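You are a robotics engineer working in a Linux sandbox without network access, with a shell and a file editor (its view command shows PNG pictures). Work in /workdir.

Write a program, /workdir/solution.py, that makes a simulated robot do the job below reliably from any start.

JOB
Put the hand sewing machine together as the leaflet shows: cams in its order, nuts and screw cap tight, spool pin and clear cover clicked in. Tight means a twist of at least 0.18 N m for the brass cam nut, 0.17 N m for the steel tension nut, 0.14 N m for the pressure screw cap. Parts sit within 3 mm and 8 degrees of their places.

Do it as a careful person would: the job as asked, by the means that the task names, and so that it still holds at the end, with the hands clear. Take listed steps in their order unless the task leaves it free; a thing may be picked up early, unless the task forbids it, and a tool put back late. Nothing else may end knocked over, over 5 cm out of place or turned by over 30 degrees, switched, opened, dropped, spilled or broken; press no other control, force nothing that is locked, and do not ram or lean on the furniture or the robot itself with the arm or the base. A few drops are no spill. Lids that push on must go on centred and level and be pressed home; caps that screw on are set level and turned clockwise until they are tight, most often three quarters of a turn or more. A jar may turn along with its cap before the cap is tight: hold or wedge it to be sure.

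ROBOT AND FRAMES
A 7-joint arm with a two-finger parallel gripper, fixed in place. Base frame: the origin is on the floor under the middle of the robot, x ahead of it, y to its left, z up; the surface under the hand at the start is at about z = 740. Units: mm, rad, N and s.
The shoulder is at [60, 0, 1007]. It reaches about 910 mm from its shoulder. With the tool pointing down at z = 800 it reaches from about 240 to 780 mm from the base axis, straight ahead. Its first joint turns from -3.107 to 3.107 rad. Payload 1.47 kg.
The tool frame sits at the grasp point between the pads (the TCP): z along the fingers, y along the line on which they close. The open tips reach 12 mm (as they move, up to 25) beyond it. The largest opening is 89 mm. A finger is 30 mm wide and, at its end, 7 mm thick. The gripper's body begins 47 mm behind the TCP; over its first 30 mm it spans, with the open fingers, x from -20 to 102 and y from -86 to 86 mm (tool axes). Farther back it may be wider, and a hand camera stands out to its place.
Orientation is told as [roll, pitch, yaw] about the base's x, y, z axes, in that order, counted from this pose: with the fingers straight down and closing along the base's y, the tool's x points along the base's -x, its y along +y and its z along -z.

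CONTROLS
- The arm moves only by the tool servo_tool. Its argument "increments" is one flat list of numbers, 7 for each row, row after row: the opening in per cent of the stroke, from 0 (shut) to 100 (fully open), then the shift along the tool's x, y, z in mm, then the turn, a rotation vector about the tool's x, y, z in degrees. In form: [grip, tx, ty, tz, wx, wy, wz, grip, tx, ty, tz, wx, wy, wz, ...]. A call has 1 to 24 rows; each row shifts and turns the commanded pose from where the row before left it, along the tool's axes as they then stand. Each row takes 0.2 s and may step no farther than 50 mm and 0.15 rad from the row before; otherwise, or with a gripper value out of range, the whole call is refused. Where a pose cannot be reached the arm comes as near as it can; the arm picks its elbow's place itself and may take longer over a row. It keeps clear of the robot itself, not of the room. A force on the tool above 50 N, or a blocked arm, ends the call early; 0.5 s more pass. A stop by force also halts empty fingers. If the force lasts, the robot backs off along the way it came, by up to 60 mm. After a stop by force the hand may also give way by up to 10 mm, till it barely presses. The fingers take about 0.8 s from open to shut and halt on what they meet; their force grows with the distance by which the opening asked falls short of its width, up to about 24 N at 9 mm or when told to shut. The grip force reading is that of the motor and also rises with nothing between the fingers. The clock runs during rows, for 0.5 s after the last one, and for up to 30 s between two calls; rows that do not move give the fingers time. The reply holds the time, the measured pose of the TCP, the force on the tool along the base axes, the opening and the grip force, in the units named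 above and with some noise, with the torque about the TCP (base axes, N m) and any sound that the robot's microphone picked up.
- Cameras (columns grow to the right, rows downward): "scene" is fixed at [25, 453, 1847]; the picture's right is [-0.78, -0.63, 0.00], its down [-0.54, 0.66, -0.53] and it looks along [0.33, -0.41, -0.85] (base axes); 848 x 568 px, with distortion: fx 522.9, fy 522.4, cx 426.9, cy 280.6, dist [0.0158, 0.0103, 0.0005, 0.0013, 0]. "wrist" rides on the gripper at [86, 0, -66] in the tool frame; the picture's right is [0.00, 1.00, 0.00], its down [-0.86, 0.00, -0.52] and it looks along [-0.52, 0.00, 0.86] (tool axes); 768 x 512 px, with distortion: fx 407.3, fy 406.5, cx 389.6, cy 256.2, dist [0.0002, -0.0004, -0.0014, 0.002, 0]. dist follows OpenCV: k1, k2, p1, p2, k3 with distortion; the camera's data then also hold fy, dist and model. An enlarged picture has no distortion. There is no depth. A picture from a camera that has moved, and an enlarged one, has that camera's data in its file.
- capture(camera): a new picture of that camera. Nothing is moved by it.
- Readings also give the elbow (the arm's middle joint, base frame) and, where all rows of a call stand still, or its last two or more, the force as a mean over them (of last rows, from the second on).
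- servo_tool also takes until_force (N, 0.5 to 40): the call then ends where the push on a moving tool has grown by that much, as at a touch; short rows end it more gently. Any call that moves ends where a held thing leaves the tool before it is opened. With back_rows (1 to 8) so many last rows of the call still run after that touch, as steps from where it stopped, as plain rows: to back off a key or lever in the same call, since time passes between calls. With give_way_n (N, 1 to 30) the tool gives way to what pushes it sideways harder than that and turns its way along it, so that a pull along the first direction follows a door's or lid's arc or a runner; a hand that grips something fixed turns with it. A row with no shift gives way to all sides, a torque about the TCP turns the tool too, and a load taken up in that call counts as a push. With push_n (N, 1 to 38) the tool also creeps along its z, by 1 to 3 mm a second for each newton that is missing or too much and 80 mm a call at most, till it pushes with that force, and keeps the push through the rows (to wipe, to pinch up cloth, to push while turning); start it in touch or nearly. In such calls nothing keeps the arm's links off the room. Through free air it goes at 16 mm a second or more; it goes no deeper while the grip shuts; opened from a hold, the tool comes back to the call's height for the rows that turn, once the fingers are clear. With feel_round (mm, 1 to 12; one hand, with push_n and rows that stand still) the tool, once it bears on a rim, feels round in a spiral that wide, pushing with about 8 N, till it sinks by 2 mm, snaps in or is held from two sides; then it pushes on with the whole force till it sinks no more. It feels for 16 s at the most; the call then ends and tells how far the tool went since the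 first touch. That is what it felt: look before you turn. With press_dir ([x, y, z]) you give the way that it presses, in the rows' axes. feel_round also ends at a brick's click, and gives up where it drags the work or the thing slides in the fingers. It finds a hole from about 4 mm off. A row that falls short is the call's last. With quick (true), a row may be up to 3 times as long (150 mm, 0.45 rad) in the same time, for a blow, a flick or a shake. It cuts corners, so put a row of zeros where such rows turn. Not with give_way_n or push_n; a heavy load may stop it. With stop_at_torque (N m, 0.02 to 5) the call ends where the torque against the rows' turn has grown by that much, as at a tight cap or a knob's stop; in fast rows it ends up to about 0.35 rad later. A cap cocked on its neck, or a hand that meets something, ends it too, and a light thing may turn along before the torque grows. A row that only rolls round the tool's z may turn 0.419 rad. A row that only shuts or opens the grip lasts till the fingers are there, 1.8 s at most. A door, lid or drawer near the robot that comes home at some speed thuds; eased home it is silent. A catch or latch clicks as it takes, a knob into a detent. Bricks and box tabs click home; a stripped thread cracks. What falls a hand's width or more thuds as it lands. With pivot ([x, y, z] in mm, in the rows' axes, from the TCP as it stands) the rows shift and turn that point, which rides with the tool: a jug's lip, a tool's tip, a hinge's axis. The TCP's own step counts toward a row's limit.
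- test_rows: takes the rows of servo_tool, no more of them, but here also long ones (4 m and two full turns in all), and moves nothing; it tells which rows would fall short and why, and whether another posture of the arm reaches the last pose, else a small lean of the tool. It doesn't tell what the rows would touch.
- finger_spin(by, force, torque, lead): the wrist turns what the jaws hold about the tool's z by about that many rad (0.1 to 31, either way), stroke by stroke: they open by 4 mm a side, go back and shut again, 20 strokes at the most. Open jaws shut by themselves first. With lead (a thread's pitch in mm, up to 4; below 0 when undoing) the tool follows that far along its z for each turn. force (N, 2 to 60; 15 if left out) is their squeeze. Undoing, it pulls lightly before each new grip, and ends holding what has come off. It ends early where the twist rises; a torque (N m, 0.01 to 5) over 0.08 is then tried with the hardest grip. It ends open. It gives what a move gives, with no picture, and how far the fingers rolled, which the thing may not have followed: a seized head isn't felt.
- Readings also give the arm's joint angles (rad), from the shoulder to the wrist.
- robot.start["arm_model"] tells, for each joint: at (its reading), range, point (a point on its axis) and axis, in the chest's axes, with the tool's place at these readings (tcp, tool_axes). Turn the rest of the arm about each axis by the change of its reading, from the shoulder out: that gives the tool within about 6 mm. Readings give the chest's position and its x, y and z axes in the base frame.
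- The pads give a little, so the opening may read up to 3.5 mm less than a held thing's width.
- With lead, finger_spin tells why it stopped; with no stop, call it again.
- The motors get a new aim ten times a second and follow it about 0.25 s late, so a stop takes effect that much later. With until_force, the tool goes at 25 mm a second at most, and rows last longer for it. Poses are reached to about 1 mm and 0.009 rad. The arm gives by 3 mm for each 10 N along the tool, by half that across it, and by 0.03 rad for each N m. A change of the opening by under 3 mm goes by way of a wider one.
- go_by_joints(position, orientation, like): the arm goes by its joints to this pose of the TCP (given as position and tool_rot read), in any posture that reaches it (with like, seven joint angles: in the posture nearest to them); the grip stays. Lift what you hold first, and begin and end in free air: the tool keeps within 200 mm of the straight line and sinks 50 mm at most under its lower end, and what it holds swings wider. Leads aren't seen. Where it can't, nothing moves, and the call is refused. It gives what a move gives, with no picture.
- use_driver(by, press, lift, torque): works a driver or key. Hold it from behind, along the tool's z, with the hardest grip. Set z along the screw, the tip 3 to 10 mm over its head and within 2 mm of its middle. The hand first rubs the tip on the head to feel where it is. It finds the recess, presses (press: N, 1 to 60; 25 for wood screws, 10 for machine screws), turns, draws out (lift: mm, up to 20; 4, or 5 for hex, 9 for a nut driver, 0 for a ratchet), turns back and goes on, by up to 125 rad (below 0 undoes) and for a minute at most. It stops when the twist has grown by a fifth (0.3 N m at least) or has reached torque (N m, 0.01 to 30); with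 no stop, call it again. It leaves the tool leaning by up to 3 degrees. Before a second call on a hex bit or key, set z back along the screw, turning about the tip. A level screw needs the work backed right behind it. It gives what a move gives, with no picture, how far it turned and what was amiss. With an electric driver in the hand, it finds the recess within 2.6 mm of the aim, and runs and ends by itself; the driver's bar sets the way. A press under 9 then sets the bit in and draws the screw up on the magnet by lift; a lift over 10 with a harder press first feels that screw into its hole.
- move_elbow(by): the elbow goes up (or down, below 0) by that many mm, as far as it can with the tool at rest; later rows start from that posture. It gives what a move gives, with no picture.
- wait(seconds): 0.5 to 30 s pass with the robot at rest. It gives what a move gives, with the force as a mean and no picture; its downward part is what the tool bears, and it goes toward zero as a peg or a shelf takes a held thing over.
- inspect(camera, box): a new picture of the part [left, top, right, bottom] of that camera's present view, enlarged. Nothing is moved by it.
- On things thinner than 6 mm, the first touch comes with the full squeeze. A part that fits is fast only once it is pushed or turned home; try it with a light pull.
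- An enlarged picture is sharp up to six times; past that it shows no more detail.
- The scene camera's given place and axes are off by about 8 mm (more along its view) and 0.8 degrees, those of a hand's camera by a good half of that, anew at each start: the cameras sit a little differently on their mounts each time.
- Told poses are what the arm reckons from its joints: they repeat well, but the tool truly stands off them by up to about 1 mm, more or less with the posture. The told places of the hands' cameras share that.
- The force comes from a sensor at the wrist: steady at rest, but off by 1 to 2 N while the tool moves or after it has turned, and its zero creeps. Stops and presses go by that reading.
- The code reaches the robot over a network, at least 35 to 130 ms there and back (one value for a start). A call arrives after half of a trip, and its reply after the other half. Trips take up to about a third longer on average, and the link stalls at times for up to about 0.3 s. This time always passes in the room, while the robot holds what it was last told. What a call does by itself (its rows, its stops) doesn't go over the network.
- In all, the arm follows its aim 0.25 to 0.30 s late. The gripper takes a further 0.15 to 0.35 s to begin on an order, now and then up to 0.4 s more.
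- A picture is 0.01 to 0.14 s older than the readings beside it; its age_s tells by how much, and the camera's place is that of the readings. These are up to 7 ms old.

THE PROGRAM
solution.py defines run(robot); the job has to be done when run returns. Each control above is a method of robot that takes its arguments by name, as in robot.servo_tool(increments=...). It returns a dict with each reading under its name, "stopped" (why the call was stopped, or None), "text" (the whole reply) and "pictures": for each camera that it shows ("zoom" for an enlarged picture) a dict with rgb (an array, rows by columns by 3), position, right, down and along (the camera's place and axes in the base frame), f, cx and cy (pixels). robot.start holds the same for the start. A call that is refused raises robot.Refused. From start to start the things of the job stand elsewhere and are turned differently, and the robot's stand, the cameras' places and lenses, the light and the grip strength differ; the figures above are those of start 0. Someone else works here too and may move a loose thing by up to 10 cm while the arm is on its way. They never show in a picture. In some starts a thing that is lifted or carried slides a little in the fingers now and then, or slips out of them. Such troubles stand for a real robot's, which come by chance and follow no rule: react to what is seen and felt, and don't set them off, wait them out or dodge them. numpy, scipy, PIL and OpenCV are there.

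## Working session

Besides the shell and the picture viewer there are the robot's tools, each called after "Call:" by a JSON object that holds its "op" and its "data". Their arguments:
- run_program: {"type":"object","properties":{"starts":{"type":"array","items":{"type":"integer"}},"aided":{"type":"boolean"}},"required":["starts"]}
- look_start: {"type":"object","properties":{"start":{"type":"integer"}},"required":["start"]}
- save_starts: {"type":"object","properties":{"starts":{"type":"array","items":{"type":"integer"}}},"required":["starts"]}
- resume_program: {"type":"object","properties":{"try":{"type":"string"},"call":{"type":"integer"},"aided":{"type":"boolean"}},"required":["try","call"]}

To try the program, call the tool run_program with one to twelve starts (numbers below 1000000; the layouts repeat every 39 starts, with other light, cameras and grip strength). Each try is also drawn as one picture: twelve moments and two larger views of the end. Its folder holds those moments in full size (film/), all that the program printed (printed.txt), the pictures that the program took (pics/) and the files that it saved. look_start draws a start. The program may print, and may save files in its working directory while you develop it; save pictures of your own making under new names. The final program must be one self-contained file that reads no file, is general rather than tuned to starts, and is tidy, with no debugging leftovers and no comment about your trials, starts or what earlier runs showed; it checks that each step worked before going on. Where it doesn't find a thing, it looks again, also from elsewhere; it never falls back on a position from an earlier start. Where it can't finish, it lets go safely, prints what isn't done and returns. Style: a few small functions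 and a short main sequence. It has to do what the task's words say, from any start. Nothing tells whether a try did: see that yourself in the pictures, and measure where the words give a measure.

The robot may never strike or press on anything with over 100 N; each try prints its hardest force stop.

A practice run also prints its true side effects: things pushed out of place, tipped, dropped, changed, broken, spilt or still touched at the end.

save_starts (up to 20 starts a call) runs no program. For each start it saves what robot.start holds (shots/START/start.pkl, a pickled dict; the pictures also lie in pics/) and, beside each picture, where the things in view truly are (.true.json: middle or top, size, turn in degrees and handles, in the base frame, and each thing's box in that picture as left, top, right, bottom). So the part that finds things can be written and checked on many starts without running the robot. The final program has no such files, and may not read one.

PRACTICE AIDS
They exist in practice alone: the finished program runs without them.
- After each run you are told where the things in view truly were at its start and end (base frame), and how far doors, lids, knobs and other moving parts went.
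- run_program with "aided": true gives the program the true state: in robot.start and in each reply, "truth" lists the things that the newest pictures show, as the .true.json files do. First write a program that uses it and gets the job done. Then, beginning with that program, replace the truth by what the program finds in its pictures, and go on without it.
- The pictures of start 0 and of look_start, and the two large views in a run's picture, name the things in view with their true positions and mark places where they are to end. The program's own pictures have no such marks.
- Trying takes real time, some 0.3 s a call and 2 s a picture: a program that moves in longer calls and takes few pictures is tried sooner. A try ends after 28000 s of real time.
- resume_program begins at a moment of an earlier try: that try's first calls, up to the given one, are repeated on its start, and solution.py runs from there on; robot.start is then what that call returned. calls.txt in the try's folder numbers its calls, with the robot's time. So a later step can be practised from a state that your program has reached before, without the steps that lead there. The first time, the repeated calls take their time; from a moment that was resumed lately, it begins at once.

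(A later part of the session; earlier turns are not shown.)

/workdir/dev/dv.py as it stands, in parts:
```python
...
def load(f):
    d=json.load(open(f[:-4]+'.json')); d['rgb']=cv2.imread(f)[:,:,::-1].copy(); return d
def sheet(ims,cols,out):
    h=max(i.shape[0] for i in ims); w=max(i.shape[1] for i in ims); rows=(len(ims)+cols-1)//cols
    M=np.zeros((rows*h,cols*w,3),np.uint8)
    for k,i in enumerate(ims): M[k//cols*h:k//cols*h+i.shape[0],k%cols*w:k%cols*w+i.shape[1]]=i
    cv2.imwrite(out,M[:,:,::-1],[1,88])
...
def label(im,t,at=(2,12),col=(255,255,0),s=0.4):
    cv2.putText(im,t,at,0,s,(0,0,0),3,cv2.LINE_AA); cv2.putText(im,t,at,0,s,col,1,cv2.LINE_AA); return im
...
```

```bash
cd /workdir && cat dev/tail.py && cat dev/drop.py && cat dev/locs.py && cat dev/dr.py && ls runs | tail -20 && du -sh runs && df -h . | tail -1
```

```text
# ======================= development only =======================
import time, pickle, traceback, sys
np.set_printoptions(suppress=True, precision=1, linewidth=200)
PROBE=False; LOG = open('log.txt', 'w'); SHOTS = []; STATE = dict(truth={}, t=0, t0=time.time(), call=0, n=0)
NAME={'bobbin':'orange bobbin','cover plate':'bobbin cover plate','clear cover':'clear cam cover','screw cap':'pressure screw cap','spool felt':'red spool felt','thread spool':'teal thread spool','crank handle':'wooden crank handle'}
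def tn(k): return NAME.get(k.name,k.name.replace(' cam',' stitch cam') if k.name.endswith('cam') else k.name)
def log(*a): print('%6.1f #%d'%(STATE['t'],STATE['call']),*a,file=LOG,flush=True)
class Spy:
    def __init__(s,r): s.r=r; s.start=r.start; s.Refused=r.Refused
    def __getattr__(s,n):
        def f(**k):
            try: r=getattr(s.r,n)(**k)
            except s.Refused as e: log('REFUSED',n,str(e)[:200]); raise
            STATE['call']+=1; STATE['t']=r.get('time_s',STATE['t'])
            if r.get('pictures'): STATE['truth']=r.get('truth',[])
            if 'position' in r:
                t=[l for l in r['text'].split('\n')[8:] if not l.startswith(('chest','joint','elbow','stops so'))]
                t=' / '.join(t).replace("the force on the tool changed by as much as was asked; the commanded pose now lies on the row's line, as far along as the tool got",'touch').replace('; the commanded pose is now the measured one','')
                o={a:b for a,b in k.items() if a not in('increments','position','orientation','like','press_dir')}
                log('   .',n[:5],len(k.get('increments',[]))//7,o or '',np.array(r['position']),'F',np.array(r['wrist_force']),'Tz',r['wrist_torque'][2],'w',r['gripper_width'],r['grip_force'],'j',np.array(r['joint angles']),'|',t[:260])
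            return r
        return f
def spy(name):
    def wrap_(g):
        inner=globals()[name]; globals()[name]=lambda *a,**k: g(inner,*a,**k)
    return wrap_
@spy('locate')
def _(f,kind,view,expected,pivot,spread,*a,**k):
    t0=time.process_time(); out=f(kind,view,expected,pivot,spread,*a,**k); fr,sup=out[:2]; who=sys._getframe(2).f_code.co_name; STATE['n']+=1
    if who.startswith('<'): who=sys._getframe(3).f_code.co_name
    d=(fr.origin-expected.origin)@pivot.axes; rv=np.degrees(Rotation.from_matrix(fr.axes@expected.axes.T).as_rotvec()@pivot.axes)
    tt=[t for t in STATE['truth'] if t['name'].startswith(tn(kind))]; tr=''
    if tt:
        t=min(tt,key=lambda t:np.linalg.norm(fr.origin-t['centre'])); tr='truth-fit %s tilt %s'%((np.array(t['centre'])-fr.out(0,0,kind.height/2))@pivot.axes,t.get('tilt'))
    log('LOC',STATE['n'],who,kind.name,'d',d,'rot',rv,'sup %.2f'%sup,tr,'cpu %.1f'%(time.process_time()-t0))
    im=view.rgb.copy()
    for F,c in((expected,(255,0,0)),(fr,(0,255,0))):
        for p in view.pixel(kind.outline(F,view.eye.origin)[:,0]): cv2.circle(im,(int(np.clip(p[0],-99,999)*16),int(np.clip(p[1],-99,999)*16)),30,c,-1,cv2.LINE_AA,4)
    im=cv2.resize(im,(384,256),interpolation=cv2.INTER_AREA)
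    for c,w in(((0,0,0),3),((255,255,0),1)): cv2.putText(im,'%d #%d %s %s %.2f'%(STATE['n'],STATE['call'],who,kind.name,sup),(2,14),0,0.5,c,w,cv2.LINE_AA)
    cv2.imwrite('loc_%03d_%s_%s.jpg'%(STATE['n'],who,kind.name.replace(' ','')),im[:,:,::-1])
    pickle.dump(dict(kind=kind.name,tool=tuple(view.tool),eye=tuple(view.eye),expected=tuple(expected),pivot=tuple(pivot),spread=spread,found=tuple(fr),sup=sup,truth=tt,call=STATE['call'],who=who,white=STATE.get('white'),n=STATE['n'],
        pic=dict(png=cv2.imencode('.png',view.rgb)[1],f=view.focal[0],cx=view.centre[0],cy=view.centre[1])),open('loc_%03d.pkl'%STATE['n'],'wb'))
    return out
@spy('plan')
def _(f,bench,part,*a,**k):
    t0=time.process_time(); g=f(bench,part,*a,**k); s=None
    if g:
        p0,p1=pose_for(g.start,g.hold),pose_for(g.goal,g.hold); s='h %.2f lean %.2f -> h %.2f lean %.2f foot %s'%(p0[1]-azimuth(p0[0]),p0[2],p1[1]-azimuth(p1[0]),p1[2],g.hold.origin)
    log('PLAN',part.kind.name,bench.machine.into(part.frame.origin),'zaxis %.1f'%part.frame.axes[2,2],s,'cpu %.1f'%(time.process_time()-t0)); return g
@spy('route')
def _(f,bench,part,*a,**k):
    t0=time.process_time(); g=f(bench,part,*a,**k)
    log('ROUTE',g is not None and 'top %.0f len %.0f'%(g[:,2].max()-TABLE,np.linalg.norm(np.diff(g[:,:3],axis=0),axis=1).sum()),'cpu %.1f'%(time.process_time()-t0)); return g
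@spy('do_step')
def _(f,bench,seat):
    log('=== STEP',seat.kind.name,'real %d'%(time.time()-STATE['t0'])); STATE['bench']=bench
    if PROBE: log('PROBE before'); look_on_post(bench,seat)
    ok=f(bench,seat)
    if PROBE and ok: log('PROBE after'); look_on_post(bench,seat)
    return ok
@spy('let_go')
def _(f,bench,part):
    log('FAILED',sys.exc_info()[1]); return f(bench,part)
@spy('lift_of')
def _(f,arm,part,seat):
    v=f(arm,part,seat)
    if STATE.get('lift')!=(STATE['call']): log('     lift %.1f xy'%v,seat.frame.into(arm.tool.out(part.hold.origin))[:2])
    STATE['lift']=STATE['call']; return v
_arrive=Arm.arrive
def arrive(self,point,heading,lean):
    e=self.tool.origin-point; a=np.degrees(Rotation.from_matrix(self.tool.axes@attitude(heading,lean).T).magnitude())
    if np.linalg.norm(e)>2 or a>1.2: log('     astray',e,'deg %.1f'%a)
    return _arrive(self,point,heading,lean)
Arm.arrive=arrive
_study=Bench.study
def study(self,views):
    _study(self,views); STATE['white']=self.white; STATE['views']=views
    log('STUDY',self.machine.origin,'%.2f'%np.degrees(self.machine.yaw),self.arm.mount.origin,[c.name[0] for c in self.cams])
Bench.study=study
_stock=Bench.take_stock
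def stock(self):
    _stock(self); views=STATE['views']
    log('STOCK',[(p.kind.name,p.frame and self.machine.into(p.frame.origin)[:2].round().tolist()) for p in self.loose])
    pickle.dump(dict(machine=tuple(self.machine),sheet=tuple(self.sheet),trays=[tuple(t) for t in self.trays],mount=tuple(self.arm.mount),white=self.white,tools=[tuple(v.tool) for v in views],loose=[(p.kind.name,p.frame and tuple(p.frame)) for p in self.loose]),open('study.pkl','wb'))
    im=np.nan_to_num(mosaic(views,self.machine.out(grid(np.arange(-500,620,1.2),np.arange(340,-250,-1.2),14)))).clip(0,255).astype(np.uint8)
    for p in self.loose:
        if p.frame:
            q=self.machine.into(p.frame.origin); q=(int((q[0]+500)/1.2),int((340-q[1])/1.2)); cv2.circle(im,q,2,(255,0,255),-1); cv2.putText(im,p.kind.name[:9],(q[0]-20,q[1]-16),0,0.38,(0,0,255),1,cv2.LINE_AA)
    cv2.imwrite('study.jpg',im[:,:,::-1])
Bench.take_stock=stock
_changes=Bench.changes
def changes(self,kind):
    c=_changes(self,kind); log('CHANGES',self.machine.into(c).round().tolist()); return c
Bench.changes=changes
_run=run
def run(robot):
    try: _run(Spy(robot))
    except Exception: log(traceback.format_exc()); print(traceback.format_exc()[-600:])
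    b=STATE.get('bench'); log('END real %d'%(time.time()-STATE['t0']),b and [p.kind.name for p in b.loose])

# ---- practice harness: let go of each part once, somewhere along its way
import random
DROP=dict(armed=False,done=set(),missing=[]); RATE=1.0
_route2=route
def route(bench,part,start,end):
    poses=_route2(bench,part,start,end)
    if id(part) not in DROP['done'] and poses is not None:
        DROP['done'].add(id(part)); DROP['armed']=random.random()<RATE
    return poses
_servo=Arm.servo
def servo(self,rows,**o):
    if not DROP['armed']: return _servo(self,rows,**o)
    DROP['armed']=False; k=random.randint(1,max(len(rows)-2,1)); g=self.opening/STROKE*100; wide=min((self.width+14)/STROKE*100,100)
    rows=[[g if i<k else wide,*r] for i,r in enumerate(rows)][:k+5]; log('DROP at row',k,'of',len(rows))
    for i in range(0,len(rows),24): self.take(self.robot.servo_tool(increments=[float(v) for r in rows[i:i+24] for v in r]))
    self.opening=wide*STROKE/100; self.reply['stopped']='dropped'; return True
Arm.servo=servo
_step=do_step
def do_step(bench,seat):
    post=round(bench.machine.into(seat.frame.origin)[0]); part=next(p for p in bench.loose if p.kind is seat.kind)
    gone=[k for p,k in DROP['missing'] if p==post]
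    if gone:
        if seat.kind in(BRASS_NUT,STEEL_NUT,BOBBIN) or PIN in gone or BRASS_NUT in gone and False: DROP['missing'].append((post,None)); log('SKIP',seat.kind.name); return True
        if seat.kind not in(COVER,PLATE):
            d=sum(k.height for k in gone if k); seat=seat._replace(frame=seat.frame.moved(-d*UP),mouth=seat.mouth+d,slack=seat.slack)
    t=STATE['t']; ok=_step(bench,seat); log('RESULT',seat.kind.name,ok,'%.0f s'%(STATE['t']-t))
    if not ok: DROP['missing'].append((post,seat.kind)); bench.loose.remove(part)
    return True
_ls=search
def search(bench,part,seat):
    for t in bench.arm.robot.capture(camera='scene').get('truth',[]):
        if t['name'].startswith(tn(part.kind)): log('TRUE',t['name'],bench.machine.into(t['centre']),'tilt',t.get('tilt'))
    return _ls(bench,part,seat)
ATTEMPTS=5
from dv import *
def records(G,pat='/workdir/runs/018_start*',kind=None,who=None):
    F=G['Frame']
    for d in sorted(glob.glob(pat)):
        zs=sorted(glob.glob(d+'/pics/*zoom*.png'),key=lambda f:int(os.path.basename(f).split('_')[0]))
        fs=sorted(glob.glob(d+'/loc_*.pkl'))
        for k,f in enumerate(fs):
            r=pickle.load(open(f,'rb')); r['dir']=d
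            if (kind and r['kind'] not in kind) or (who and r['who'] not in who): continue
            pic=dict(r['pic'],rgb=cv2.imdecode(r['pic']['png'],1)) if 'pic' in r else load(zs[k-len(fs)])
            for k in('tool','eye','expected','pivot','found'): r[k]=F(*r[k])
            T=r['tool']; r['view']=G['View'](pic,T,F(T.into(r['eye'].origin),T.axes.T@r['eye'].axes))
            yield r
import sys,re,glob
for d in sorted(glob.glob('/workdir/runs/%s*'%sys.argv[1])):
    print('==',d[-11:]); cur=[]; drop=None; last=None
    for l in open(d+'/log.txt'):
        l=re.sub(r' +',' ',l.strip()); l=l.replace('[ ','[')
        if '=== STEP' in l: cur=[]; call=l.split()[1]
        elif 'DROP at' in l: cur.append('drop '+'/'.join(re.findall(r'row (\d+) of (\d+)',l)[0]))
        elif 'TRUE' in l:
            m=re.search(r'\[(.*?)\] tilt (\S+)',l); s='(%s)t%s'%(','.join('%.0f'%float(x) for x in m[1].split()),m[2])
            if s not in cur: cur.append(s)
        elif 'FAILED' in l:
            k={'fingers':'F','grasped':'G','seen':'S','found':'N','blocked':'B','go on':'O','get to':'R','carried':'C'}
            cur.append([v for a,v in k.items() if a in l][0])
        elif 'RESULT' in l:
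            if len(sys.argv)>2 and 'True' in l: continue
            print(call,l.split('RESULT')[1],' '.join(cur))
021_start10
021_start20
021_start3
022_start0
022_start10
022_start20
022_start3
023_start10
024_start1
024_start10
024_start3
024_start8
025_start1
025_start10
025_start3
025_start8
026_start13
026_start2
026_start24
026_start5
5.4G	runs
/dev/vda        252G  6.9G   75G   9% /
```

```bash
cd /workdir && python3 dev/dr.py 026 && cat dev/seg.py dev/mont.py dev/dv.py dev/t45.py
```

```text
== 026_start13
#128  bobbin case False 546 s drop 10/15 F (-197,-74,16)t43 G S S S
#440  cover plate True 104 s drop 11/13 F (-144,-2,69)t0
#517  blue cam True 119 s drop 23/28 F (59,287,4)t0
#594  yellow cam True 226 s drop 25/27 F (122,-0,261)t15 O (121,-0,237)t0
#731  red cam False 471 s drop 30/35 F (92,-370,-596)t180 N N N N
#1069  white cam True 112 s drop 4/9 F (-50,161,4)t0
#1144  green cam True 158 s drop 6/11 F (-230,-73,16)t9
#1251  clear cover True 288 s drop 16/18 F (121,-0,257)t0
#1365  tension disc True 108 s drop 12/17 F (332,-159,18)t0 (111,-192,2)t180
#1439  tension disc False 477 s drop 12/17 F (266,-216,-738)t0 (-8,-0,227)t180 (-9,-0,227)t180 N N N
#1815  spring cup False 305 s drop 13/18 F (-123,256,11)t90 G G G G
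#2022  screw cap True 177 s drop 2/7 F (-246,-137,21)t0
#2140  spool pin False 773 s drop 21/26 F S S S S
#2560  crank handle False 739 s drop 4/9 F (317,-53,20)t88 G G G G
== /026_start2
#104  bobbin case True 57 s drop 4/9 F (-465,-100,7)t0
#141  bobbin False 463 s drop 6/11 F (-238,-47,15)t0 F F G F
#442  cover plate True 67 s drop 1/6 F (-133,186,9)t0
#480  blue cam False 398 s drop 15/20 F (625,-553,-736)t180 N N N N
#782  yellow cam True 116 s drop 6/11 F (-243,102,13)t0
#861  red cam True 188 s B (-251,-80,13)t0 B drop 21/23 F (121,-1,237)t0
#990  white cam True 68 s drop 1/6 F (-341,34,13)t0
#1029  green cam True 56 s drop 1/6 F (25,-158,4)t0
#1065  clear cover True 828 s drop 4/9 F (339,41,36)t90 (-307,-119,35)t90 F (121,-1,256)t0
#1392  tension disc False 411 s drop 12/17 F (138,-417,-692)t180 (332,-94,18)t0 F G G G
#1711  tension disc True 105 s drop 9/14 F
#1788  spring cup True 190 s drop 18/23 F (-48,-47,68)t0 G
#1916  screw cap False 544 s S G G G G
#2271  spool pin False 699 s drop 4/9 F G F G G
#2637  crank handle True 220 s drop 4/9 F (334,-95,26)t91
== 026_start24
#104  bobbin case False 523 s drop 5/10 F (-199,-78,14)t151 N S S S
#411  cover plate True 29 s drop 5/8 F (-135,-4,66)t8
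#429  blue cam False 549 s drop 23/28 F (85,-1,229)t0 S S F B
#805  yellow cam False 518 s drop 24/28 F (-73,323,4)t180 F (-17,236,4)t180 O (-18,236,4)t180 O (-17,235,4)t180 O
#1057  red cam False 462 s drop 23/28 F O F N N
#1356  white cam False 758 s drop 18/23 F (-36,208,9)t14 B (-36,209,9)t14 B (-35,208,9)t14 O (-37,206,8)t12 O
#1810  green cam False 488 s drop 20/25 F (68,-52,64)t0 N N N N
#2146  clear cover False 1011 s drop 14/18 F (155,0,270)t18 N N N N
#2491  tension disc False 432 s drop 13/18 F (408,-636,-738)t180 (332,-94,18)t0 N N N N
#2823  tension disc False 450 s drop 20/23 F (408,-636,-738)t180 (-430,-190,-738)t180 N G N N
#3166  spring cup True 366 s drop 20/25 F (-190,-176,11)t110 (-296,-70,20)t110 F (-8,0,233)t0
#3395  screw cap True 183 s drop 10/15 F
#3510  spool pin False 765 s drop 13/18 F G (60,156,4)t90 G S S
#3890  crank handle True 136 s drop 1/6 F (398,-90,20)t92
== /026_start5
#104  bobbin case False 460 s drop 9/14 F (-260,-140,16)t0 F (-234,-105,22)t25 S S S
#393  cover plate True 127 s drop 3/8 F (-245,32,21)t7
#476  blue cam False 378 s B (-261,-102,13)t0 drop 17/22 F (-30,-157,4)t180 F (-125,-182,-736)t180 G S
#739  yellow cam False 425 s drop 30/35 F (-1857,-223,-719)t90 N N N N
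#1055  red cam True 114 s drop 29/34 F (94,-192,4)t0
#1132  white cam True 102 s drop 6/11 F (-18,131,4)t180
#1207  green cam True 114 s drop 11/16 F (77,-149,4)t0
#1285  clear cover True 127 s drop 3/8 F (381,-22,39)t0
#1358  tension disc True 100 s drop 8/13 F (330,-157,18)t0 (181,-192,2)t0
#1432  tension disc False 414 s drop 14/19 F (109,-56,62)t180 (-10,1,227)t0 N G N N
#1765  spring cup True 53 s drop 4/9 F (-261,-42,17)t0
#1800  screw cap True 158 s drop 3/8 F (-420,-86,12)t0
#1907  spool pin False 714 s drop 17/22 F F S G S
#2296  crank handle False 757 s drop 7/9 F (292,-56,23)t103 G G G G
import sys,re
d,a,b=sys.argv[1],int(sys.argv[2]),int(sys.argv[3]); pat=sys.argv[4] if len(sys.argv)>4 else 'LOC|FAILED|CHANGES|TRUE|DROP|PLAN.*lean'
for l in open(f'/workdir/runs/{d}/log.txt'):
    m=re.match(r'\s*\S+ #(\d+)',l)
    if m and a<=int(m[1])<=b and re.search(pat,l) and not('look_on_post' in l and len(sys.argv)<5):
        print(re.sub(r' +',' ',re.sub(r'Tz \S+|cpu \S+| j \[.*?\]|^\s*\S+ ','',l.rstrip())).replace('[ ','[').replace('.0,',',').replace('.0]',']')[:200])
import sys, cv2, numpy as np
# usage: mont.py out cols scale rot files...
out, cols, sc, rot = sys.argv[1], int(sys.argv[2]), float(sys.argv[3]), int(sys.argv[4])
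ims=[]
for f in sys.argv[5:]:
    im=cv2.imread(f)
    if rot: im=im[::-1,::-1].copy()
    im=cv2.resize(im,None,fx=sc,fy=sc,interpolation=cv2.INTER_AREA if sc<1 else cv2.INTER_CUBIC)
    t='/'.join(f.split('/')[-3:]).replace('pics/','').replace('.png','').replace('.jpg','')
    cv2.putText(im,t[-34:],(4,14),0,0.45,(0,0,0),3); cv2.putText(im,t[-34:],(4,14),0,0.45,(0,255,255),1)
    ims.append(im)
h=max(i.shape[0] for i in ims); w=max(i.shape[1] for i in ims)
rows=(len(ims)+cols-1)//cols
M=np.zeros((rows*h,cols*w,3),np.uint8)
for k,i in enumerate(ims): M[k//cols*h:k//cols*h+i.shape[0],k%cols*w:k%cols*w+i.shape[1]]=i
cv2.imwrite(out,M,[1,90])
import sys,pickle,time,glob,json,os
sys.path.insert(0,'/workdir/dev')
import numpy as np, cv2
np.set_printoptions(suppress=True,precision=2,linewidth=170)
def load(f):
    d=json.load(open(f[:-4]+'.json')); d['rgb']=cv2.imread(f)[:,:,::-1].copy(); return d
def sheet(ims,cols,out):
    h=max(i.shape[0] for i in ims); w=max(i.shape[1] for i in ims); rows=(len(ims)+cols-1)//cols
    M=np.zeros((rows*h,cols*w,3),np.uint8)
    for k,i in enumerate(ims): M[k//cols*h:k//cols*h+i.shape[0],k%cols*w:k%cols*w+i.shape[1]]=i
    cv2.imwrite(out,M[:,:,::-1],[1,88])
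def u8(x): return np.ascontiguousarray(np.clip(np.nan_to_num(x),0,255).astype(np.uint8))
def label(im,t,at=(2,12),col=(255,255,0),s=0.4):
    cv2.putText(im,t,at,0,s,(0,0,0),3,cv2.LINE_AA); cv2.putText(im,t,at,0,s,col,1,cv2.LINE_AA); return im
def dots(im,q,col=(0,255,0),r=10):
    for p in np.reshape(q,(-1,2)): cv2.circle(im,(int(p[0]*16),int(p[1]*16)),r,col,-1,cv2.LINE_AA,4)
    return im
def source(*names): return ''.join(open(f).read() for f in sorted(glob.glob('/workdir/src/*.py')) if not names or os.path.basename(f)[0] in names)
def mount0(G): return G['Frame'](np.array([86,0,-66.4]),G['Rotation'].from_matrix(np.array([[0,1,0],[-.856,0,-.517],[-.517,0,.856]]).T).as_matrix())
def views(d,mount=None,G=None):
    m=json.load(open(d+'/truth.json'))['meta']; fs=sorted(glob.glob(d+'/pics/*_wrist.png'))[1:]
    return [G['View'](load(f),G['Frame'](np.array(k[0]),np.array(k[1])),mount or mount0(G)) for f,k in zip(fs,m)]
def surveys(G):
    for d,(m,M) in pickle.load(open('/workdir/dev/cal1.pkl','rb')).items():
        yield d,views('/workdir/'+d,G['Frame'](*m),G),G['Frame'](*M),json.load(open('/workdir/'+d+'/truth.json'))['truth']
from t41 import *
import re
d=sys.argv[1]; B=bench_run(d); s=pickle.load(open(d+'/study.pkl','rb')); mount=Frame(*s['mount'])
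fs=sorted(glob.glob(d+'/pics/*_wrist.png'),key=lambda f:int(os.path.basename(f).split('_')[0]))
st=load(fs[0]); 
def camframe(p): return Frame(np.array(p['position']),np.transpose([p['right'],p['down'],p['along']]))
first=[load(f) for f in fs[3:13]]
told=Frame(*s['tools'][0]).relate(camframe(first[0]))
def mk(p):
    c=camframe(p); ax=c.axes@told.axes.T; return View(p,Frame(c.origin-ax@told.origin,ax),mount)
k=int(sys.argv[2]); B.first_views=[mk(p) for p in first]; new=[mk(load(f)) for f in fs[14+10*k:24+10*k]]
if __name__=='__main__':
    points=B.floor_grid(1.5); ims=[]; news=[]
    for a,b in zip(B.first_views,new):
        print((a.tool.origin-b.tool.origin),np.degrees(Rotation.from_matrix(a.tool.axes@b.tool.axes.T).magnitude()).round(2))
        old,nw=(np.abs(edge_field(v.sample(points+6*UP),0.6)) for v in(a,b.without(B.fixed)))
        fresh=np.maximum(nw-cv2.dilate(old,np.ones((3,3)))-0.15,0); news.append(fresh)
        im=u8(b.sample(points+6*UP)*0.7); im[...,0]=np.maximum(im[...,0],u8(fresh*900)); ims.append(cv2.resize(im[::-1],None,fx=.7,fy=.7,interpolation=cv2.INTER_AREA))
    sheet(ims,3,'v/a.jpg')
```

```bash
cd /workdir && cat dev/t41.py && python3 dev/seg.py 026_start13 2140 2560 && python3 dev/seg.py 026_start2 2271 2637
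```

```text
from t26 import *
def bench_run(d):
    s=pickle.load(open(d+'/study.pkl','rb')); R[d]=(s['machine'],s['sheet'],s['trays'],[f for _,f in s['loose']]); return bench_of(d)
def advance_to(B,n):
    for seat in seats(B)[:n]:
        part=next(p for p in B.loose if p.kind is seat.kind); B.loose.remove(part); B.fixed+=seat.kind.bulk(seat.frame)[:1]
    seat=seats(B)[n]; return seat,next(p for p in B.loose if p.kind is seat.kind)
def why(B,part):
    kind=part.kind; blocks=B.obstacles()+B.floors(); sp=hand(kind.width+GAP)
    shifts,depths=np.array(list(product([0,-4,4,-8,8,-11,11],np.linspace(0,kind.grip[1]-kind.grip[0],4)))).T
    for pitch in np.arange(-9,9)*np.pi/32:
        best=(-999,)
        for notch in range(36):
            feet=np.c_[shifts,0*shifts,fingertip(kind.width)-depths]-kind.grip[1]*attitude(0,pitch)[2]
            axes=part.frame.axes@attitude(notch*NOTCH,pitch); h,l=bearing(axes,azimuth(part.frame.origin)); pts=part.frame.origin-feet@axes.T
            c=clearance(blocks,sp,pts,h,l,10); f=c.min(0).argmax(); w,e=skeleton(pts[f],h,l)[:2]
            best=max(best,(c[:,f].min().round(1),notch,'%.2f'%(h-azimuth(part.frame.origin)),shifts[f],[(int(k),round(blocks[k].height),float(c[k,f].round(1))) for k in np.nonzero(c[:,f]<6)[0]][:4],B.machine.into(w).round(),round(np.linalg.norm(w-SHOULDER))))
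        print('%.2f'%pitch,*best)
if __name__=='__main__':
    B=bench_run(sys.argv[1]); n=int(sys.argv[2]); seat,part=advance_to(B,n)
    print(part.kind.name,B.machine.into(part.frame.origin),B.machine.into(SHOULDER)); why(B,part)
#2140 PLAN spool pin [415.9 97.2 12.5] zaxis 1.0 h 0.04 lean -0.00 -> h 0.11 lean -0.00 foot [0. 0. 52.] 
#2146 LOC 325 sight spool pin d [-0.1 0.5 -0. ] rot [-0. 0. 0.] sup 0.66 
#2149 DROP at row 21 of 26
#2151 FAILED the spool pin is not in the fingers
#2162 LOC 327 examine spool pin d [-11.8 -8.7 -0. ] rot [0. -0. 0.] sup 0.35 
#2196 CHANGES [[-124, 262, 0], [-202, -63, 0], [139, 136, 0], [-349, -165, 9], [-348, -142, 9], [-47, -28, 60]]
#2200 LOC 328 examine spool pin d [-0.5 6.4 -0. ] rot [-0. 0. -0.] sup 0.15 
#2200 LOC 329 examine spool pin d [25.7 -11.6 0. ] rot [-0. 0. 13.7] sup 0.15 
#2203 LOC 330 examine spool pin d [-25.2 7.3 -0. ] rot [-0. 0. 0.] sup 0.30 
#2203 LOC 331 examine spool pin d [-8.9 14.8 -0. ] rot [-0. 0. 0.4] sup 0.37 
#2207 LOC 332 examine spool pin d [-36.1 -28.5 -0. ] rot [-0. 0. 0.] sup 0.37 
#2207 LOC 333 examine spool pin d [0.4 47.6 0. ] rot [0. 0. -88.3] sup 0.29 
#2212 LOC 334 examine spool pin d [-27. 1. 0.] rot [0. 0. 0.] sup 0.34 
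#2212 LOC 335 examine spool pin d [11.5 -33.5 0. ] rot [-0. 0. 90.4] sup 0.63 
#2215 LOC 336 examine spool pin d [-0. 0. 0.] rot [0. 0. 0.] sup 0.00 
#2215 LOC 337 examine spool pin d [-18.3 0.3 0. ] rot [-0. 0. 2.5] sup 0.12 
#2218 LOC 338 examine spool pin d [11.3 -14.6 0. ] rot [0. -0. 0.] sup 0.26 
#2218 LOC 339 examine spool pin d [-19.3 -12. -0. ] rot [0. -0. 14.5] sup 0.52 
#2223 LOC 340 examine spool pin d [13. -1.6 -0. ] rot [-0. -0. 0.] sup 0.12 
#2226 LOC 341 examine spool pin d [1.3 2.4 0. ] rot [-0. 0. 0.] sup 0.01 
#2229 LOC 342 examine spool pin d [7.1 4.8 0. ] rot [-0. 0. 0.] sup 0.43 
#2234 LOC 343 examine spool pin d [0. 0. 0.] rot [0. 0. 0.] sup 0.00 
#2239 LOC 344 examine spool pin d [1. 0.1 -0. ] rot [-0. 0. 0.] sup 0.36 
#2242 LOC 345 examine spool pin d [-12.4 -2.3 -0. ] rot [-0. 0. 0.] sup 0.05 
#2245 LOC 346 examine spool pin d [2.2 -3.3 -0. ] rot [-0. -0. -0.] sup 0.14 
#2245 PLAN spool pin [-315.1 -191.6 13. ] zaxis -0.0 h 0.47 lean 0.59 -> h -0.07 lean -0.98 foot [-38.1 0. 54.8] 
#2252 LOC 347 sight spool pin d [-2.1 1.6 0. ] rot [-0. -0. 0.] sup 0.32 
#2252 FAILED the spool pin is not where it was seen
#2266 LOC 349 examine spool pin d [1. -0. 0.] rot [-0. -0. -0.5] sup 0.45 truth-fit [163.5 -303.2 50.6] tilt 90 
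#2300 CHANGES [[-124, 262, 0], [-200, -64, 0], [139, 136, 0], [-349, -165, 9], [-46, -27, 60], [-40, -55, 60]]
#2304 LOC 350 examine spool pin d [-0.7 6.2 0. ] rot [-0. 0. -0.] sup 0.18 truth-fit [-288.5 -80.7 25.1] tilt 90 
#2304 LOC 351 examine spool pin d [25.5 -11.8 0. ] rot [-0. 0. 18.7] sup 0.15 truth-fit [-312.6 -75.1 59.6] tilt 90 
#2307 LOC 352 examine spool pin d [-37.3 -26.6 0. ] rot [-0. 0. -0.] sup 0.27 
#2307 LOC 353 examine spool pin d [-8.9 -35.6 0. ] rot [0. -0. 0.9] sup 0.45 
#2311 LOC 354 examine spool pin d [-36.2 -25.7 -0. ] rot [-0. 0. 0.] sup 0.43 
#2311 LOC 355 examine spool pin d [1.1 49.5 0. ] rot [0. 0. -89.7] sup 0.40 
#2316 LOC 356 examine spool pin d [-27.5 -19.5 0. ] rot [-0. -0. -0.] sup 0.32 
#2316 LOC 357 examine spool pin d [11. -29.1 -0. ] rot [-0. 0. 90.] sup 0.37 
#2319 LOC 358 examine spool pin d [9.6 18.2 -0. ] rot [-0. 0. -0.] sup 0.22 
#2319 LOC 359 examine spool pin d [-22.1 -10.3 -0. ] rot [0. -0. 14.1] sup 0.34 
#2322 LOC 360 examine spool pin d [-24.6 -4.7 0. ] rot [0. 0. -0.] sup 0.37 
#2322 LOC 361 examine spool pin d [11.2 -67.2 0. ] rot [-0. 0. 90.4] sup 0.29 
#2327 LOC 362 examine spool pin d [13.3 -1.2 0. ] rot [-0. -0. 0.] sup 0.13 
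#2330 LOC 363 examine spool pin d [0. 0. 0.] rot [0. 0. 0.] sup 0.00 truth-fit [10.6 447.9 12.6] tilt 90 
#2333 LOC 364 examine spool pin d [6.8 1.8 0. ] rot [-0. 0. 0.] sup 0.46 truth-fit [141.6 488.6 12.6] tilt 90 
#2338 LOC 365 examine spool pin d [0. 0. 0.] rot [0. 0. 0.] sup 0.00 
#2343 LOC 366 examine spool pin d [0.9 -0.3 -0. ] rot [0. 0. 0.] sup 0.31 truth-fit [122.6 482.6 12.6] tilt 90 
#2346 LOC 367 examine spool pin d [-12.3 -1.5 -0. ] rot [-0. 0. 0.] sup 0.03 
#2349 LOC 368 examine spool pin d [2.4 -3.8 -0. ] rot [-0. -0. -0.] sup 0.13 truth-fit [123.2 452.1 12.6] tilt 90 
#2349 PLAN spool pin [438.3 -171.2 12.5] zaxis 1.0 h 0.08 lean 0.00 -> h 0.11 lean -0.00 foot [0. 0. 52.] 
#2353 LOC 369 sight spool pin d [4.2 6.6 0. ] rot [-0. -0. 0.] sup 0.29 
#2353 FAILED the spool pin is not where it was seen
#2366 LOC 371 examine spool pin d [-0. 2.9 0. ] rot [0. 0. -0.] sup 0.51 
#2401 CHANGES [[-124, 262, 0], [-200, -64, 0], [139, 136, 0], [-373, -168, 9], [-350, -140, 9], [-350, -166, 9]]
#2405 LOC 372 examine spool pin d [0.7 6.4 -0. ] rot [-0. 0. -0.] sup 0.24 
#2405 LOC 373 examine spool pin d [26.2 -10.5 0. ] rot [-0. 0. 14.] sup 0.19 
#2408 LOC 374 examine spool pin d [-23. 9.7 -0. ] rot [-0. -0. 0.] sup 0.26 
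#2408 LOC 375 examine spool pin d [-9.6 -37.8 0. ] rot [-0. 0. 2.6] sup 0.32 
#2412 LOC 376 examine spool pin d [-36.1 -27.4 -0. ] rot [-0. 0. 0.] sup 0.37 
#2412 LOC 377 examine spool pin d [0.5 48.8 0. ] rot [0. 0. -88.6] sup 0.25 
#2417 LOC 378 examine spool pin d [-24.7 16.5 -0. ] rot [0. 0. -0.] sup 0.48 
#2417 LOC 379 examine spool pin d [13.7 -53. -0. ] rot [-0. 0. 88.3] sup 0.33 
#2420 LOC 380 examine spool pin d [-0. 0. 0.] rot [0. 0. 0.] sup 0.00 
#2420 LOC 381 examine spool pin d [-19.4 37.9 -0. ] rot [-0. -0. -0.] sup 0.44 
#2423 LOC 382 examine spool pin d [-27. -0.1 0. ] rot [0. 0. -0.] sup 0.35 
#2423 LOC 383 examine spool pin d [10.1 -34.9 0. ] rot [0. -0. 89.3] sup 0.42 
#2428 LOC 384 examine spool pin d [-1.8 -1.2 -0. ] rot [0. -0. -0.] sup 0.07 
#2431 LOC 385 examine spool pin d [-0.4 4. 0. ] rot [-0. -0. 0.] sup 0.05 
#2434 LOC 386 examine spool pin d [6.9 1.2 0. ] rot [-0. 0. 0.] sup 0.44 
#2439 LOC 387 examine spool pin d [0. 0. 0.] rot [0. 0. 0.] sup 0.00 
#2444 LOC 388 examine spool pin d [1.5 -1. -0. ] rot [-0. 0. 0.] sup 0.35 
#2447 LOC 389 examine spool pin d [-3.2 10.9 0. ] rot [0. 0. -0.] sup 0.06 
#2450 LOC 390 examine spool pin d [2.3 -3.3 -0. ] rot [-0. -0. 0.] sup 0.10 
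#2450 PLAN spool pin [435.3 -171.2 12.5] zaxis 1.0 h -0.45 lean 0.00 -> h 0.11 lean -0.00 foot [0. 0. 52.] 
#2454 LOC 391 sight spool pin d [9.9 4.4 0. ] rot [0. 0. -0.] sup 0.32 
#2454 FAILED the spool pin is not where it was seen
#2467 LOC 393 examine spool pin d [4.9 -0.2 0. ] rot [-0. -0. -0.] sup 0.39 
#2502 CHANGES [[-124, 262, 0], [-200, -64, 0], [139, 136, 0], [-349, -141, 9], [-350, -165, 9], [-373, -168, 9]]
#2506 LOC 394 examine spool pin d [0.2 6.5 -0. ] rot [-0. 0. -0.] sup 0.16 
#2506 LOC 395 examine spool pin d [27.1 -12.4 0. ] rot [-0. 0. 18.5] sup 0.18 
#2509 LOC 396 examine spool pin d [-22.9 10.1 0. ] rot [0. 0. 0.] sup 0.29 
#2509 LOC 397 examine spool pin d [-9. -36.3 0. ] rot [0. -0. 1.9] sup 0.34 
#2513 LOC 398 examine spool pin d [-36.3 -29.7 -0. ] rot [-0. 0. 0.] sup 0.37 
#2513 LOC 399 examine spool pin d [0.3 45.6 0. ] rot [0. 0. -88.] sup 0.31 
#2518 LOC 400 examine spool pin d [0. 0. 0.] rot [0. 0. 0.] sup 0.00 
#2518 LOC 401 examine spool pin d [-19.2 1. -0. ] rot [-0. -0. -1.4] sup 0.10 
#2521 LOC 402 examine spool pin d [-28.1 -1. 0. ] rot [0. -0. 0.] sup 0.32 
#2521 LOC 403 examine spool pin d [10.3 -35.2 0. ] rot [-0. 0. 88.3] sup 0.44 
#2524 LOC 404 examine spool pin d [-24.8 16.9 -0. ] rot [-0. 0. -0.] sup 0.47 
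#2524 LOC 405 examine spool pin d [13.5 -57.7 0. ] rot [-0. 0. 88.4] sup 0.40 
#2529 LOC 406 examine spool pin d [13.5 -1.2 0. ] rot [-0. -0. 0.] sup 0.12 
#2532 LOC 407 examine spool pin d [-2.1 4.3 0. ] rot [-0. -0. 0.] sup 0.05 
#2535 LOC 408 examine spool pin d [6.1 -0. -0. ] rot [-0. 0. -0.] sup 0.42 
#2540 LOC 409 examine spool pin d [0. 0. 0.] rot [0. 0. 0.] sup 0.00 
#2545 LOC 410 examine spool pin d [1.1 -0.1 -0. ] rot [0. 0. 0.] sup 0.38 
#2548 LOC 411 examine spool pin d [-12.7 -2.7 -0. ] rot [-0. 0. 0.] sup 0.06 
#2551 LOC 412 examine spool pin d [-7.5 -3.9 -0. ] rot [-0. 0. 0.] sup 0.10 
#2551 PLAN spool pin [-389.4 -192.3 9. ] zaxis 1.0 h -0.07 lean 0.00 -> h 0.11 lean -0.00 foot [0. 0. 52.] 
#2557 LOC 413 sight spool pin d [1.1 -0.5 0. ] rot [-0. 0. 0.] sup 0.25 
#2557 FAILED the spool pin is not where it was seen
#2560 PLAN crank handle [389.7 -159.2 20.2] zaxis -0.0 h -0.68 lean 0.00 -> h -1.21 lean -0.00 foot [-25. 0. 19.9] 
#2271 PLAN spool pin [415.7 97.5 12.5] zaxis 1.0 h -0.03 lean -0.00 -> h 0.06 lean -0.00 foot [4. 0. 52.] 
#2278 LOC 412 sight spool pin d [-0. 0.2 0. ] rot [0. -0. -0.] sup 0.82 
#2281 DROP at row 4 of 9
#2282 FAILED the spool pin is not in the fingers
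#2293 LOC 414 examine spool pin d [-0.3 3. 0. ] rot [0. 0. 0.] sup 0.18 
#2327 CHANGES [[77, 329, 0], [-240, -38, 9], [282, 148, 0], [325, 150, 0], [-353, -48, 9], [-360, 41, 9]]
#2330 LOC 415 examine spool pin d [6.8 7. -0. ] rot [0. -0. -0.] sup 0.37 
#2330 LOC 416 examine spool pin d [30.6 48.4 0. ] rot [0. 0. -40.9] sup 0.34 
#2334 LOC 417 examine spool pin d [-9.6 17. -0. ] rot [-0. -0. -0.] sup 0.14 truth-fit [531. -272.8 -43.7] tilt 90 
#2334 LOC 418 examine spool pin d [32.4 -34.2 0. ] rot [0. -0. 45.] sup 0.46 truth-fit [500.4 -248.8 -9.2] tilt 90 
#2338 LOC 419 examine spool pin d [18.8 5.7 0. ] rot [0. -0. -0.] sup 0.31 
#2338 LOC 420 examine spool pin d [89.1 -45.7 -0. ] rot [-0. 0. 138.1] sup 0.66 
#2338 FAILED the spool pin cannot be grasped
#2348 LOC 422 examine spool pin d [-0. 2.7 0. ] rot [0. 0. 0.] sup 0.18 
#2382 CHANGES [[77, 329, 0], [-240, -38, 9], [289, 147, 0], [325, 150, 0], [-353, -48, 9], [-352, 45, 9]]
#2385 LOC 423 examine spool pin d [7.5 7. -0. ] rot [0. 0. -0.] sup 0.34 
#2385 LOC 424 examine spool pin d [44.2 38.5 0. ] rot [-0. -0. -44.9] sup 0.46 
#2389 LOC 425 examine spool pin d [-9.4 17.1 -0. ] rot [0. -0. -0.] sup 0.14 
#2389 LOC 426 examine spool pin d [29.1 -37.3 0. ] rot [0. -0. 45.1] sup 0.46 
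#2393 LOC 427 examine spool pin d [15.9 3.8 -0. ] rot [0. -0. -0.] sup 0.42 
#2393 LOC 428 examine spool pin d [29.5 14.1 -0. ] rot [-0. -0. -42.3] sup 0.42 
#2396 LOC 429 examine spool pin d [12.9 -14.1 -0. ] rot [0. -0. -0.] sup 0.45 
#2396 LOC 430 examine spool pin d [1.6 37. 0. ] rot [-0. -0. -42.1] sup 0.41 
#2401 LOC 431 examine spool pin d [-0. 0. 0.] rot [0. 0. 0.] sup 0.00 
#2401 LOC 432 examine spool pin d [32.9 56.3 0. ] rot [0. 0. -134.9] sup 0.45 
#2404 LOC 433 examine spool pin d [-0. -0. 0.] rot [0. 0. 0.] sup 0.00 
#2404 LOC 434 examine spool pin d [33.6 58.2 -0. ] rot [0. 0. -135.1] sup 0.53 
#2409 LOC 435 examine spool pin d [-0. 2.4 0. ] rot [0. 0. 0.] sup 0.17 
#2412 LOC 436 examine spool pin d [1.6 -11.1 -0. ] rot [-0. -0. 0.] sup 0.14 
#2415 LOC 437 examine spool pin d [11.6 -2.6 -0. ] rot [0. -0. 0.] sup 0.27 
#2418 LOC 438 examine spool pin d [11.8 4.5 -0. ] rot [0. -0. 0.] sup 0.12 
#2423 LOC 439 examine spool pin d [-9.4 -8.7 0. ] rot [-0. 0. 0.] sup 0.14 
#2426 LOC 440 examine spool pin d [0. -0. 0.] rot [0. 0. 0.] sup 0.00 
#2431 LOC 441 examine spool pin d [-8.9 7.1 0. ] rot [0. 0. -0.] sup 0.07 
#2431 PLAN spool pin [-396.1 83.3 13. ] zaxis -0.0 h -0.69 lean -0.59 -> h 0.89 lean 0.98 foot [38.1 -0. 54.8] 
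#2437 LOC 442 sight spool pin d [1.2 -1.4 0. ] rot [-0. 0. -0.7] sup 0.35 
#2443 FAILED the spool pin is not in the fingers
#2456 LOC 444 examine spool pin d [-13.1 11.9 -0. ] rot [0. -0. 2.7] sup 0.50 
#2490 CHANGES [[-418, 124, 0], [-416, 70, 0], [77, 329, 0], [-246, -36, 9], [-414, -69, 0], [-231, 101, 9]]
#2495 LOC 445 examine spool pin d [-14.3 -12.1 -0. ] rot [-0. -0. 0.] sup 0.27 
#2495 LOC 446 examine spool pin d [56. 10.8 0. ] rot [0. 0. -133.2] sup 0.43 
#2498 LOC 447 examine spool pin d [0.4 2. -0. ] rot [-0. -0. 0.] sup 0.22 
#2498 LOC 448 examine spool pin d [90.8 44.3 0. ] rot [0. 0. -135.] sup 0.53 
#2502 LOC 449 examine spool pin d [6.7 7.3 -0. ] rot [0. -0. -0.] sup 0.38 
#2502 LOC 450 examine spool pin d [43.1 39. 0. ] rot [0. 0. -45.] sup 0.44 
#2506 LOC 451 examine spool pin d [-12.3 22.5 -0. ] rot [-0. 0. -0.] sup 0.11 
#2506 LOC 452 examine spool pin d [26.1 -32.5 0. ] rot [0. -0. 46.9] sup 0.38 
#2509 LOC 453 examine spool pin d [15. -8.1 0. ] rot [-0. -0. -0.] sup 0.10 
#2509 LOC 454 examine spool pin d [60.1 10.7 0. ] rot [0. 0. -131.5] sup 0.33 
#2512 LOC 455 examine spool pin d [29.7 -28.4 0. ] rot [-0. 0. -0.] sup 0.16 
#2512 LOC 456 examine spool pin d [68.8 41.1 0. ] rot [0. 0. -132.9] sup 0.49 
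#2517 LOC 457 examine spool pin d [0.2 2.8 0. ] rot [0. 0. 0.] sup 0.22 
#2520 LOC 458 examine spool pin d [1.9 -10.7 -0. ] rot [-0. -0. 0.] sup 0.10 
#2523 LOC 459 examine spool pin d [12. -3.1 -0. ] rot [0. -0. 0.] sup 0.30 
#2526 LOC 460 examine spool pin d [11.2 6.5 -0. ] rot [0. -0. 0.] sup 0.14 
#2531 LOC 461 examine spool pin d [-12.3 -12.3 0. ] rot [0. 0. -0.] sup 0.38 
#2534 LOC 462 examine spool pin d [0. 0. 0.] rot [0. 0. 0.] sup 0.00 
#2539 LOC 463 examine spool pin d [-7.5 9.7 0. ] rot [0. 0. -0.] sup 0.08 
#2539 FAILED the spool pin cannot be grasped
#2551 LOC 465 examine spool pin d [-11.3 13.4 -0. ] rot [0. -0. 2.7] sup 0.45 
#2585 CHANGES [[-418, 124, 0], [77, 329, 0], [-246, -36, 9], [-414, -67, 0], [-230, 104, 9], [-413, -118, 0]]
#2590 LOC 466 examine spool pin d [-11.8 -9. -0. ] rot [-0. -0. 0.] sup 0.28 
#2590 LOC 467 examine spool pin d [51.4 6.2 0. ] rot [0. 0. -133.3] sup 0.65 
#2594 LOC 468 examine spool pin d [7. 7.3 -0. ] rot [0. -0. -0.] sup 0.42 
#2594 LOC 469 examine spool pin d [43.4 38.5 0. ] rot [0. 0. -43.5] sup 0.40 
#2598 LOC 470 examine spool pin d [-12. 21.5 -0. ] rot [-0. -0. -0.] sup 0.10 
#2598 LOC 471 examine spool pin d [26.4 -33. 0. ] rot [-0. 0. 46.9] sup 0.40 
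#2601 LOC 472 examine spool pin d [11.6 -11.9 0. ] rot [-0. -0. 0.] sup 0.08 
#2601 LOC 473 examine spool pin d [79.5 27.4 0. ] rot [0. 0. -134.7] sup 0.41 
#2604 LOC 474 examine spool pin d [25.1 -28.2 0. ] rot [-0. -0. -0.] sup 0.17 
#2604 LOC 475 examine spool pin d [65.9 40. -0. ] rot [-0. -0. -132.9] sup 0.43 
#2607 LOC 476 examine spool pin d [15.7 -9.8 0. ] rot [-0. -0. 0.] sup 0.04 
#2607 LOC 477 examine spool pin d [45.8 -7.5 -0. ] rot [0. 0. -133.2] sup 0.54 
#2612 LOC 478 examine spool pin d [-0.1 2.6 0. ] rot [0. -0. 0.] sup 0.20 
#2615 LOC 479 examine spool pin d [-0. 3.4 0. ] rot [0. 0. 0.] sup 0.19 
#2618 LOC 480 examine spool pin d [12.1 -3.3 -0. ] rot [0. -0. 0.] sup 0.28 
#2621 LOC 481 examine spool pin d [11.7 7.6 -0. ] rot [-0. -0. 0.] sup 0.21 
#2626 LOC 482 examine spool pin d [-12.6 -11.8 0. ] rot [0. 0. 0.] sup 0.29 
#2629 LOC 483 examine spool pin d [0. 0. 0.] rot [0. 0. 0.] sup 0.00 
#2634 LOC 484 examine spool pin d [-6.1 9.1 0. ] rot [0. 0. -0.] sup 0.08 
#2634 FAILED the spool pin cannot be grasped
#2637 PLAN crank handle [390.7 -158.6 20.2] zaxis -0.0 h -0.71 lean 0.00 -> h -1.14 lean -0.00 foot [-25. 0. 19.9] 
```

```bash
cd /workdir && python3 dev/seg.py 026_start5 1132 1207 && python3 dev/seg.py 026_start13 1365 1440 | head -30
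```

```text
#1132 PLAN white cam [-128.4 142.2 -0. ] zaxis 1.0 h -0.43 lean 0.00 -> h 0.27 lean -0.00 foot [0. 0. 25.3] 
#1136 LOC 177 sight white cam d [-0.2 2.5 -0. ] rot [-0. -0. 0.2] sup 0.92 truth-fit [0.8 1.6 0.2] tilt 0 
#1140 DROP at row 6 of 11
#1141 FAILED the white cam is not in the fingers
#1145 TRUE white stitch cam [-17.5 130.9 4.2] tilt 180
#1153 LOC 179 examine white cam d [0. 0. 0.] rot [0. 0. 0.] sup 0.00 truth-fit [-11.2 -113.4 0.2] tilt 180 
#1186 CHANGES [[-11, 134, 0], [-218, -117, 9], [-281, 45, 9], [-352, -100, 9], [-41, 4, 60], [528, 148, 0]]
#1190 LOC 180 examine white cam d [-4.5 3.2 -0. ] rot [-0. 0. -17.9] sup 0.87 truth-fit [1.4 3.3 0.2] tilt 180 
#1190 PLAN white cam [-14.2 129.5 -0. ] zaxis 1.0 h -0.31 lean 0.00 -> h 0.27 lean -0.00 foot [0. 0. 25.3] 
#1194 LOC 181 sight white cam d [0.1 1.8 0. ] rot [0. -0. -0.2] sup 0.91 truth-fit [1.3 1.5 0.2] tilt 180 
#1199 LOC 182 feel_hold white cam d [-0.1 -0. -0.3] rot [-0. 0.1 -0.3] sup 0.83 truth-fit [1.5 0.5 0.2] tilt 180 
#1207 PLAN green cam [-176.7 -202.5 -0. ] zaxis 1.0 h 0.16 lean -0.00 -> h -0.08 lean -0.00 foot [0. 0. 25.3] 
#1365 PLAN tension disc [330.5 -95. 16. ] zaxis 1.0 h -0.06 lean 0.00 -> h -0.04 lean -0.00 foot [0. 0. 22.9] 
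#1370 LOC 230 sight tension disc d [-0. -0.3 0. ] rot [0. 0. 0.] sup 0.91 
#1373 DROP at row 12 of 17
#1374 FAILED the tension disc is not in the fingers
#1378 TRUE tension disc [331.7 -159.2 17.6] tilt 0
#1378 TRUE tension disc [110.6 -192.5 1.6] tilt 180
#1386 LOC 232 examine tension disc d [-1.3 -2.1 -0. ] rot [0. 0. 0.] sup 0.12 
#1420 CHANGES [[108, -190, 0], [-200, -70, 0], [-352, -154, 9], [427, -229, 0], [-158, -16, 60], [-155, -229, 0]]
#1423 LOC 233 examine tension disc d [-2.8 -2.3 -0. ] rot [-0. -0. -0.] sup 0.78 truth-fit [0.3 -0.8 -0.4] tilt 180 
#1423 PLAN tension disc [109.8 -192.8 -0. ] zaxis 1.0 h -0.06 lean -0.00 -> h -0.04 lean -0.00 foot [0. 0. 25.4] 
#1427 LOC 234 sight tension disc d [0.6 -0. 0. ] rot [0. 0. 0.] sup 0.87 
#1432 LOC 235 feel_hold tension disc d [-0.4 -0. 0.6] rot [0. 0.6 -0. ] sup 0.88 
#1439 PLAN tension disc [330.7 -159.1 16. ] zaxis 1.0 h 0.05 lean 0.00 -> h -0.04 lean -0.00 foot [0. 0. 22.9] 
```

```bash
cd /workdir && cat > dev/raw.py <<'E'
import sys,pickle,cv2,numpy as np
sys.path.insert(0,'/workdir/dev')
from dv import *
ims=[]
for a in sys.argv[3:]:
    d,n=a.split(':'); r=pickle.load(open('/workdir/runs/%s/loc_%03d.pkl'%(d,int(n)),'rb')); im=cv2.imdecode(r['pic']['png'],1)
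    ims.append(label(cv2.resize(im,None,fx=float(sys.argv[2]),fy=float(sys.argv[2]),interpolation=cv2.INTER_AREA),a))
sheet(ims,int(sys.argv[1]),'/workdir/v/a.jpg')
E
python3 dev/raw.py 2 0.8 026_start5:177 026_start5:181 026_start13:230 026_start13:234
```

```text
(no output)
```

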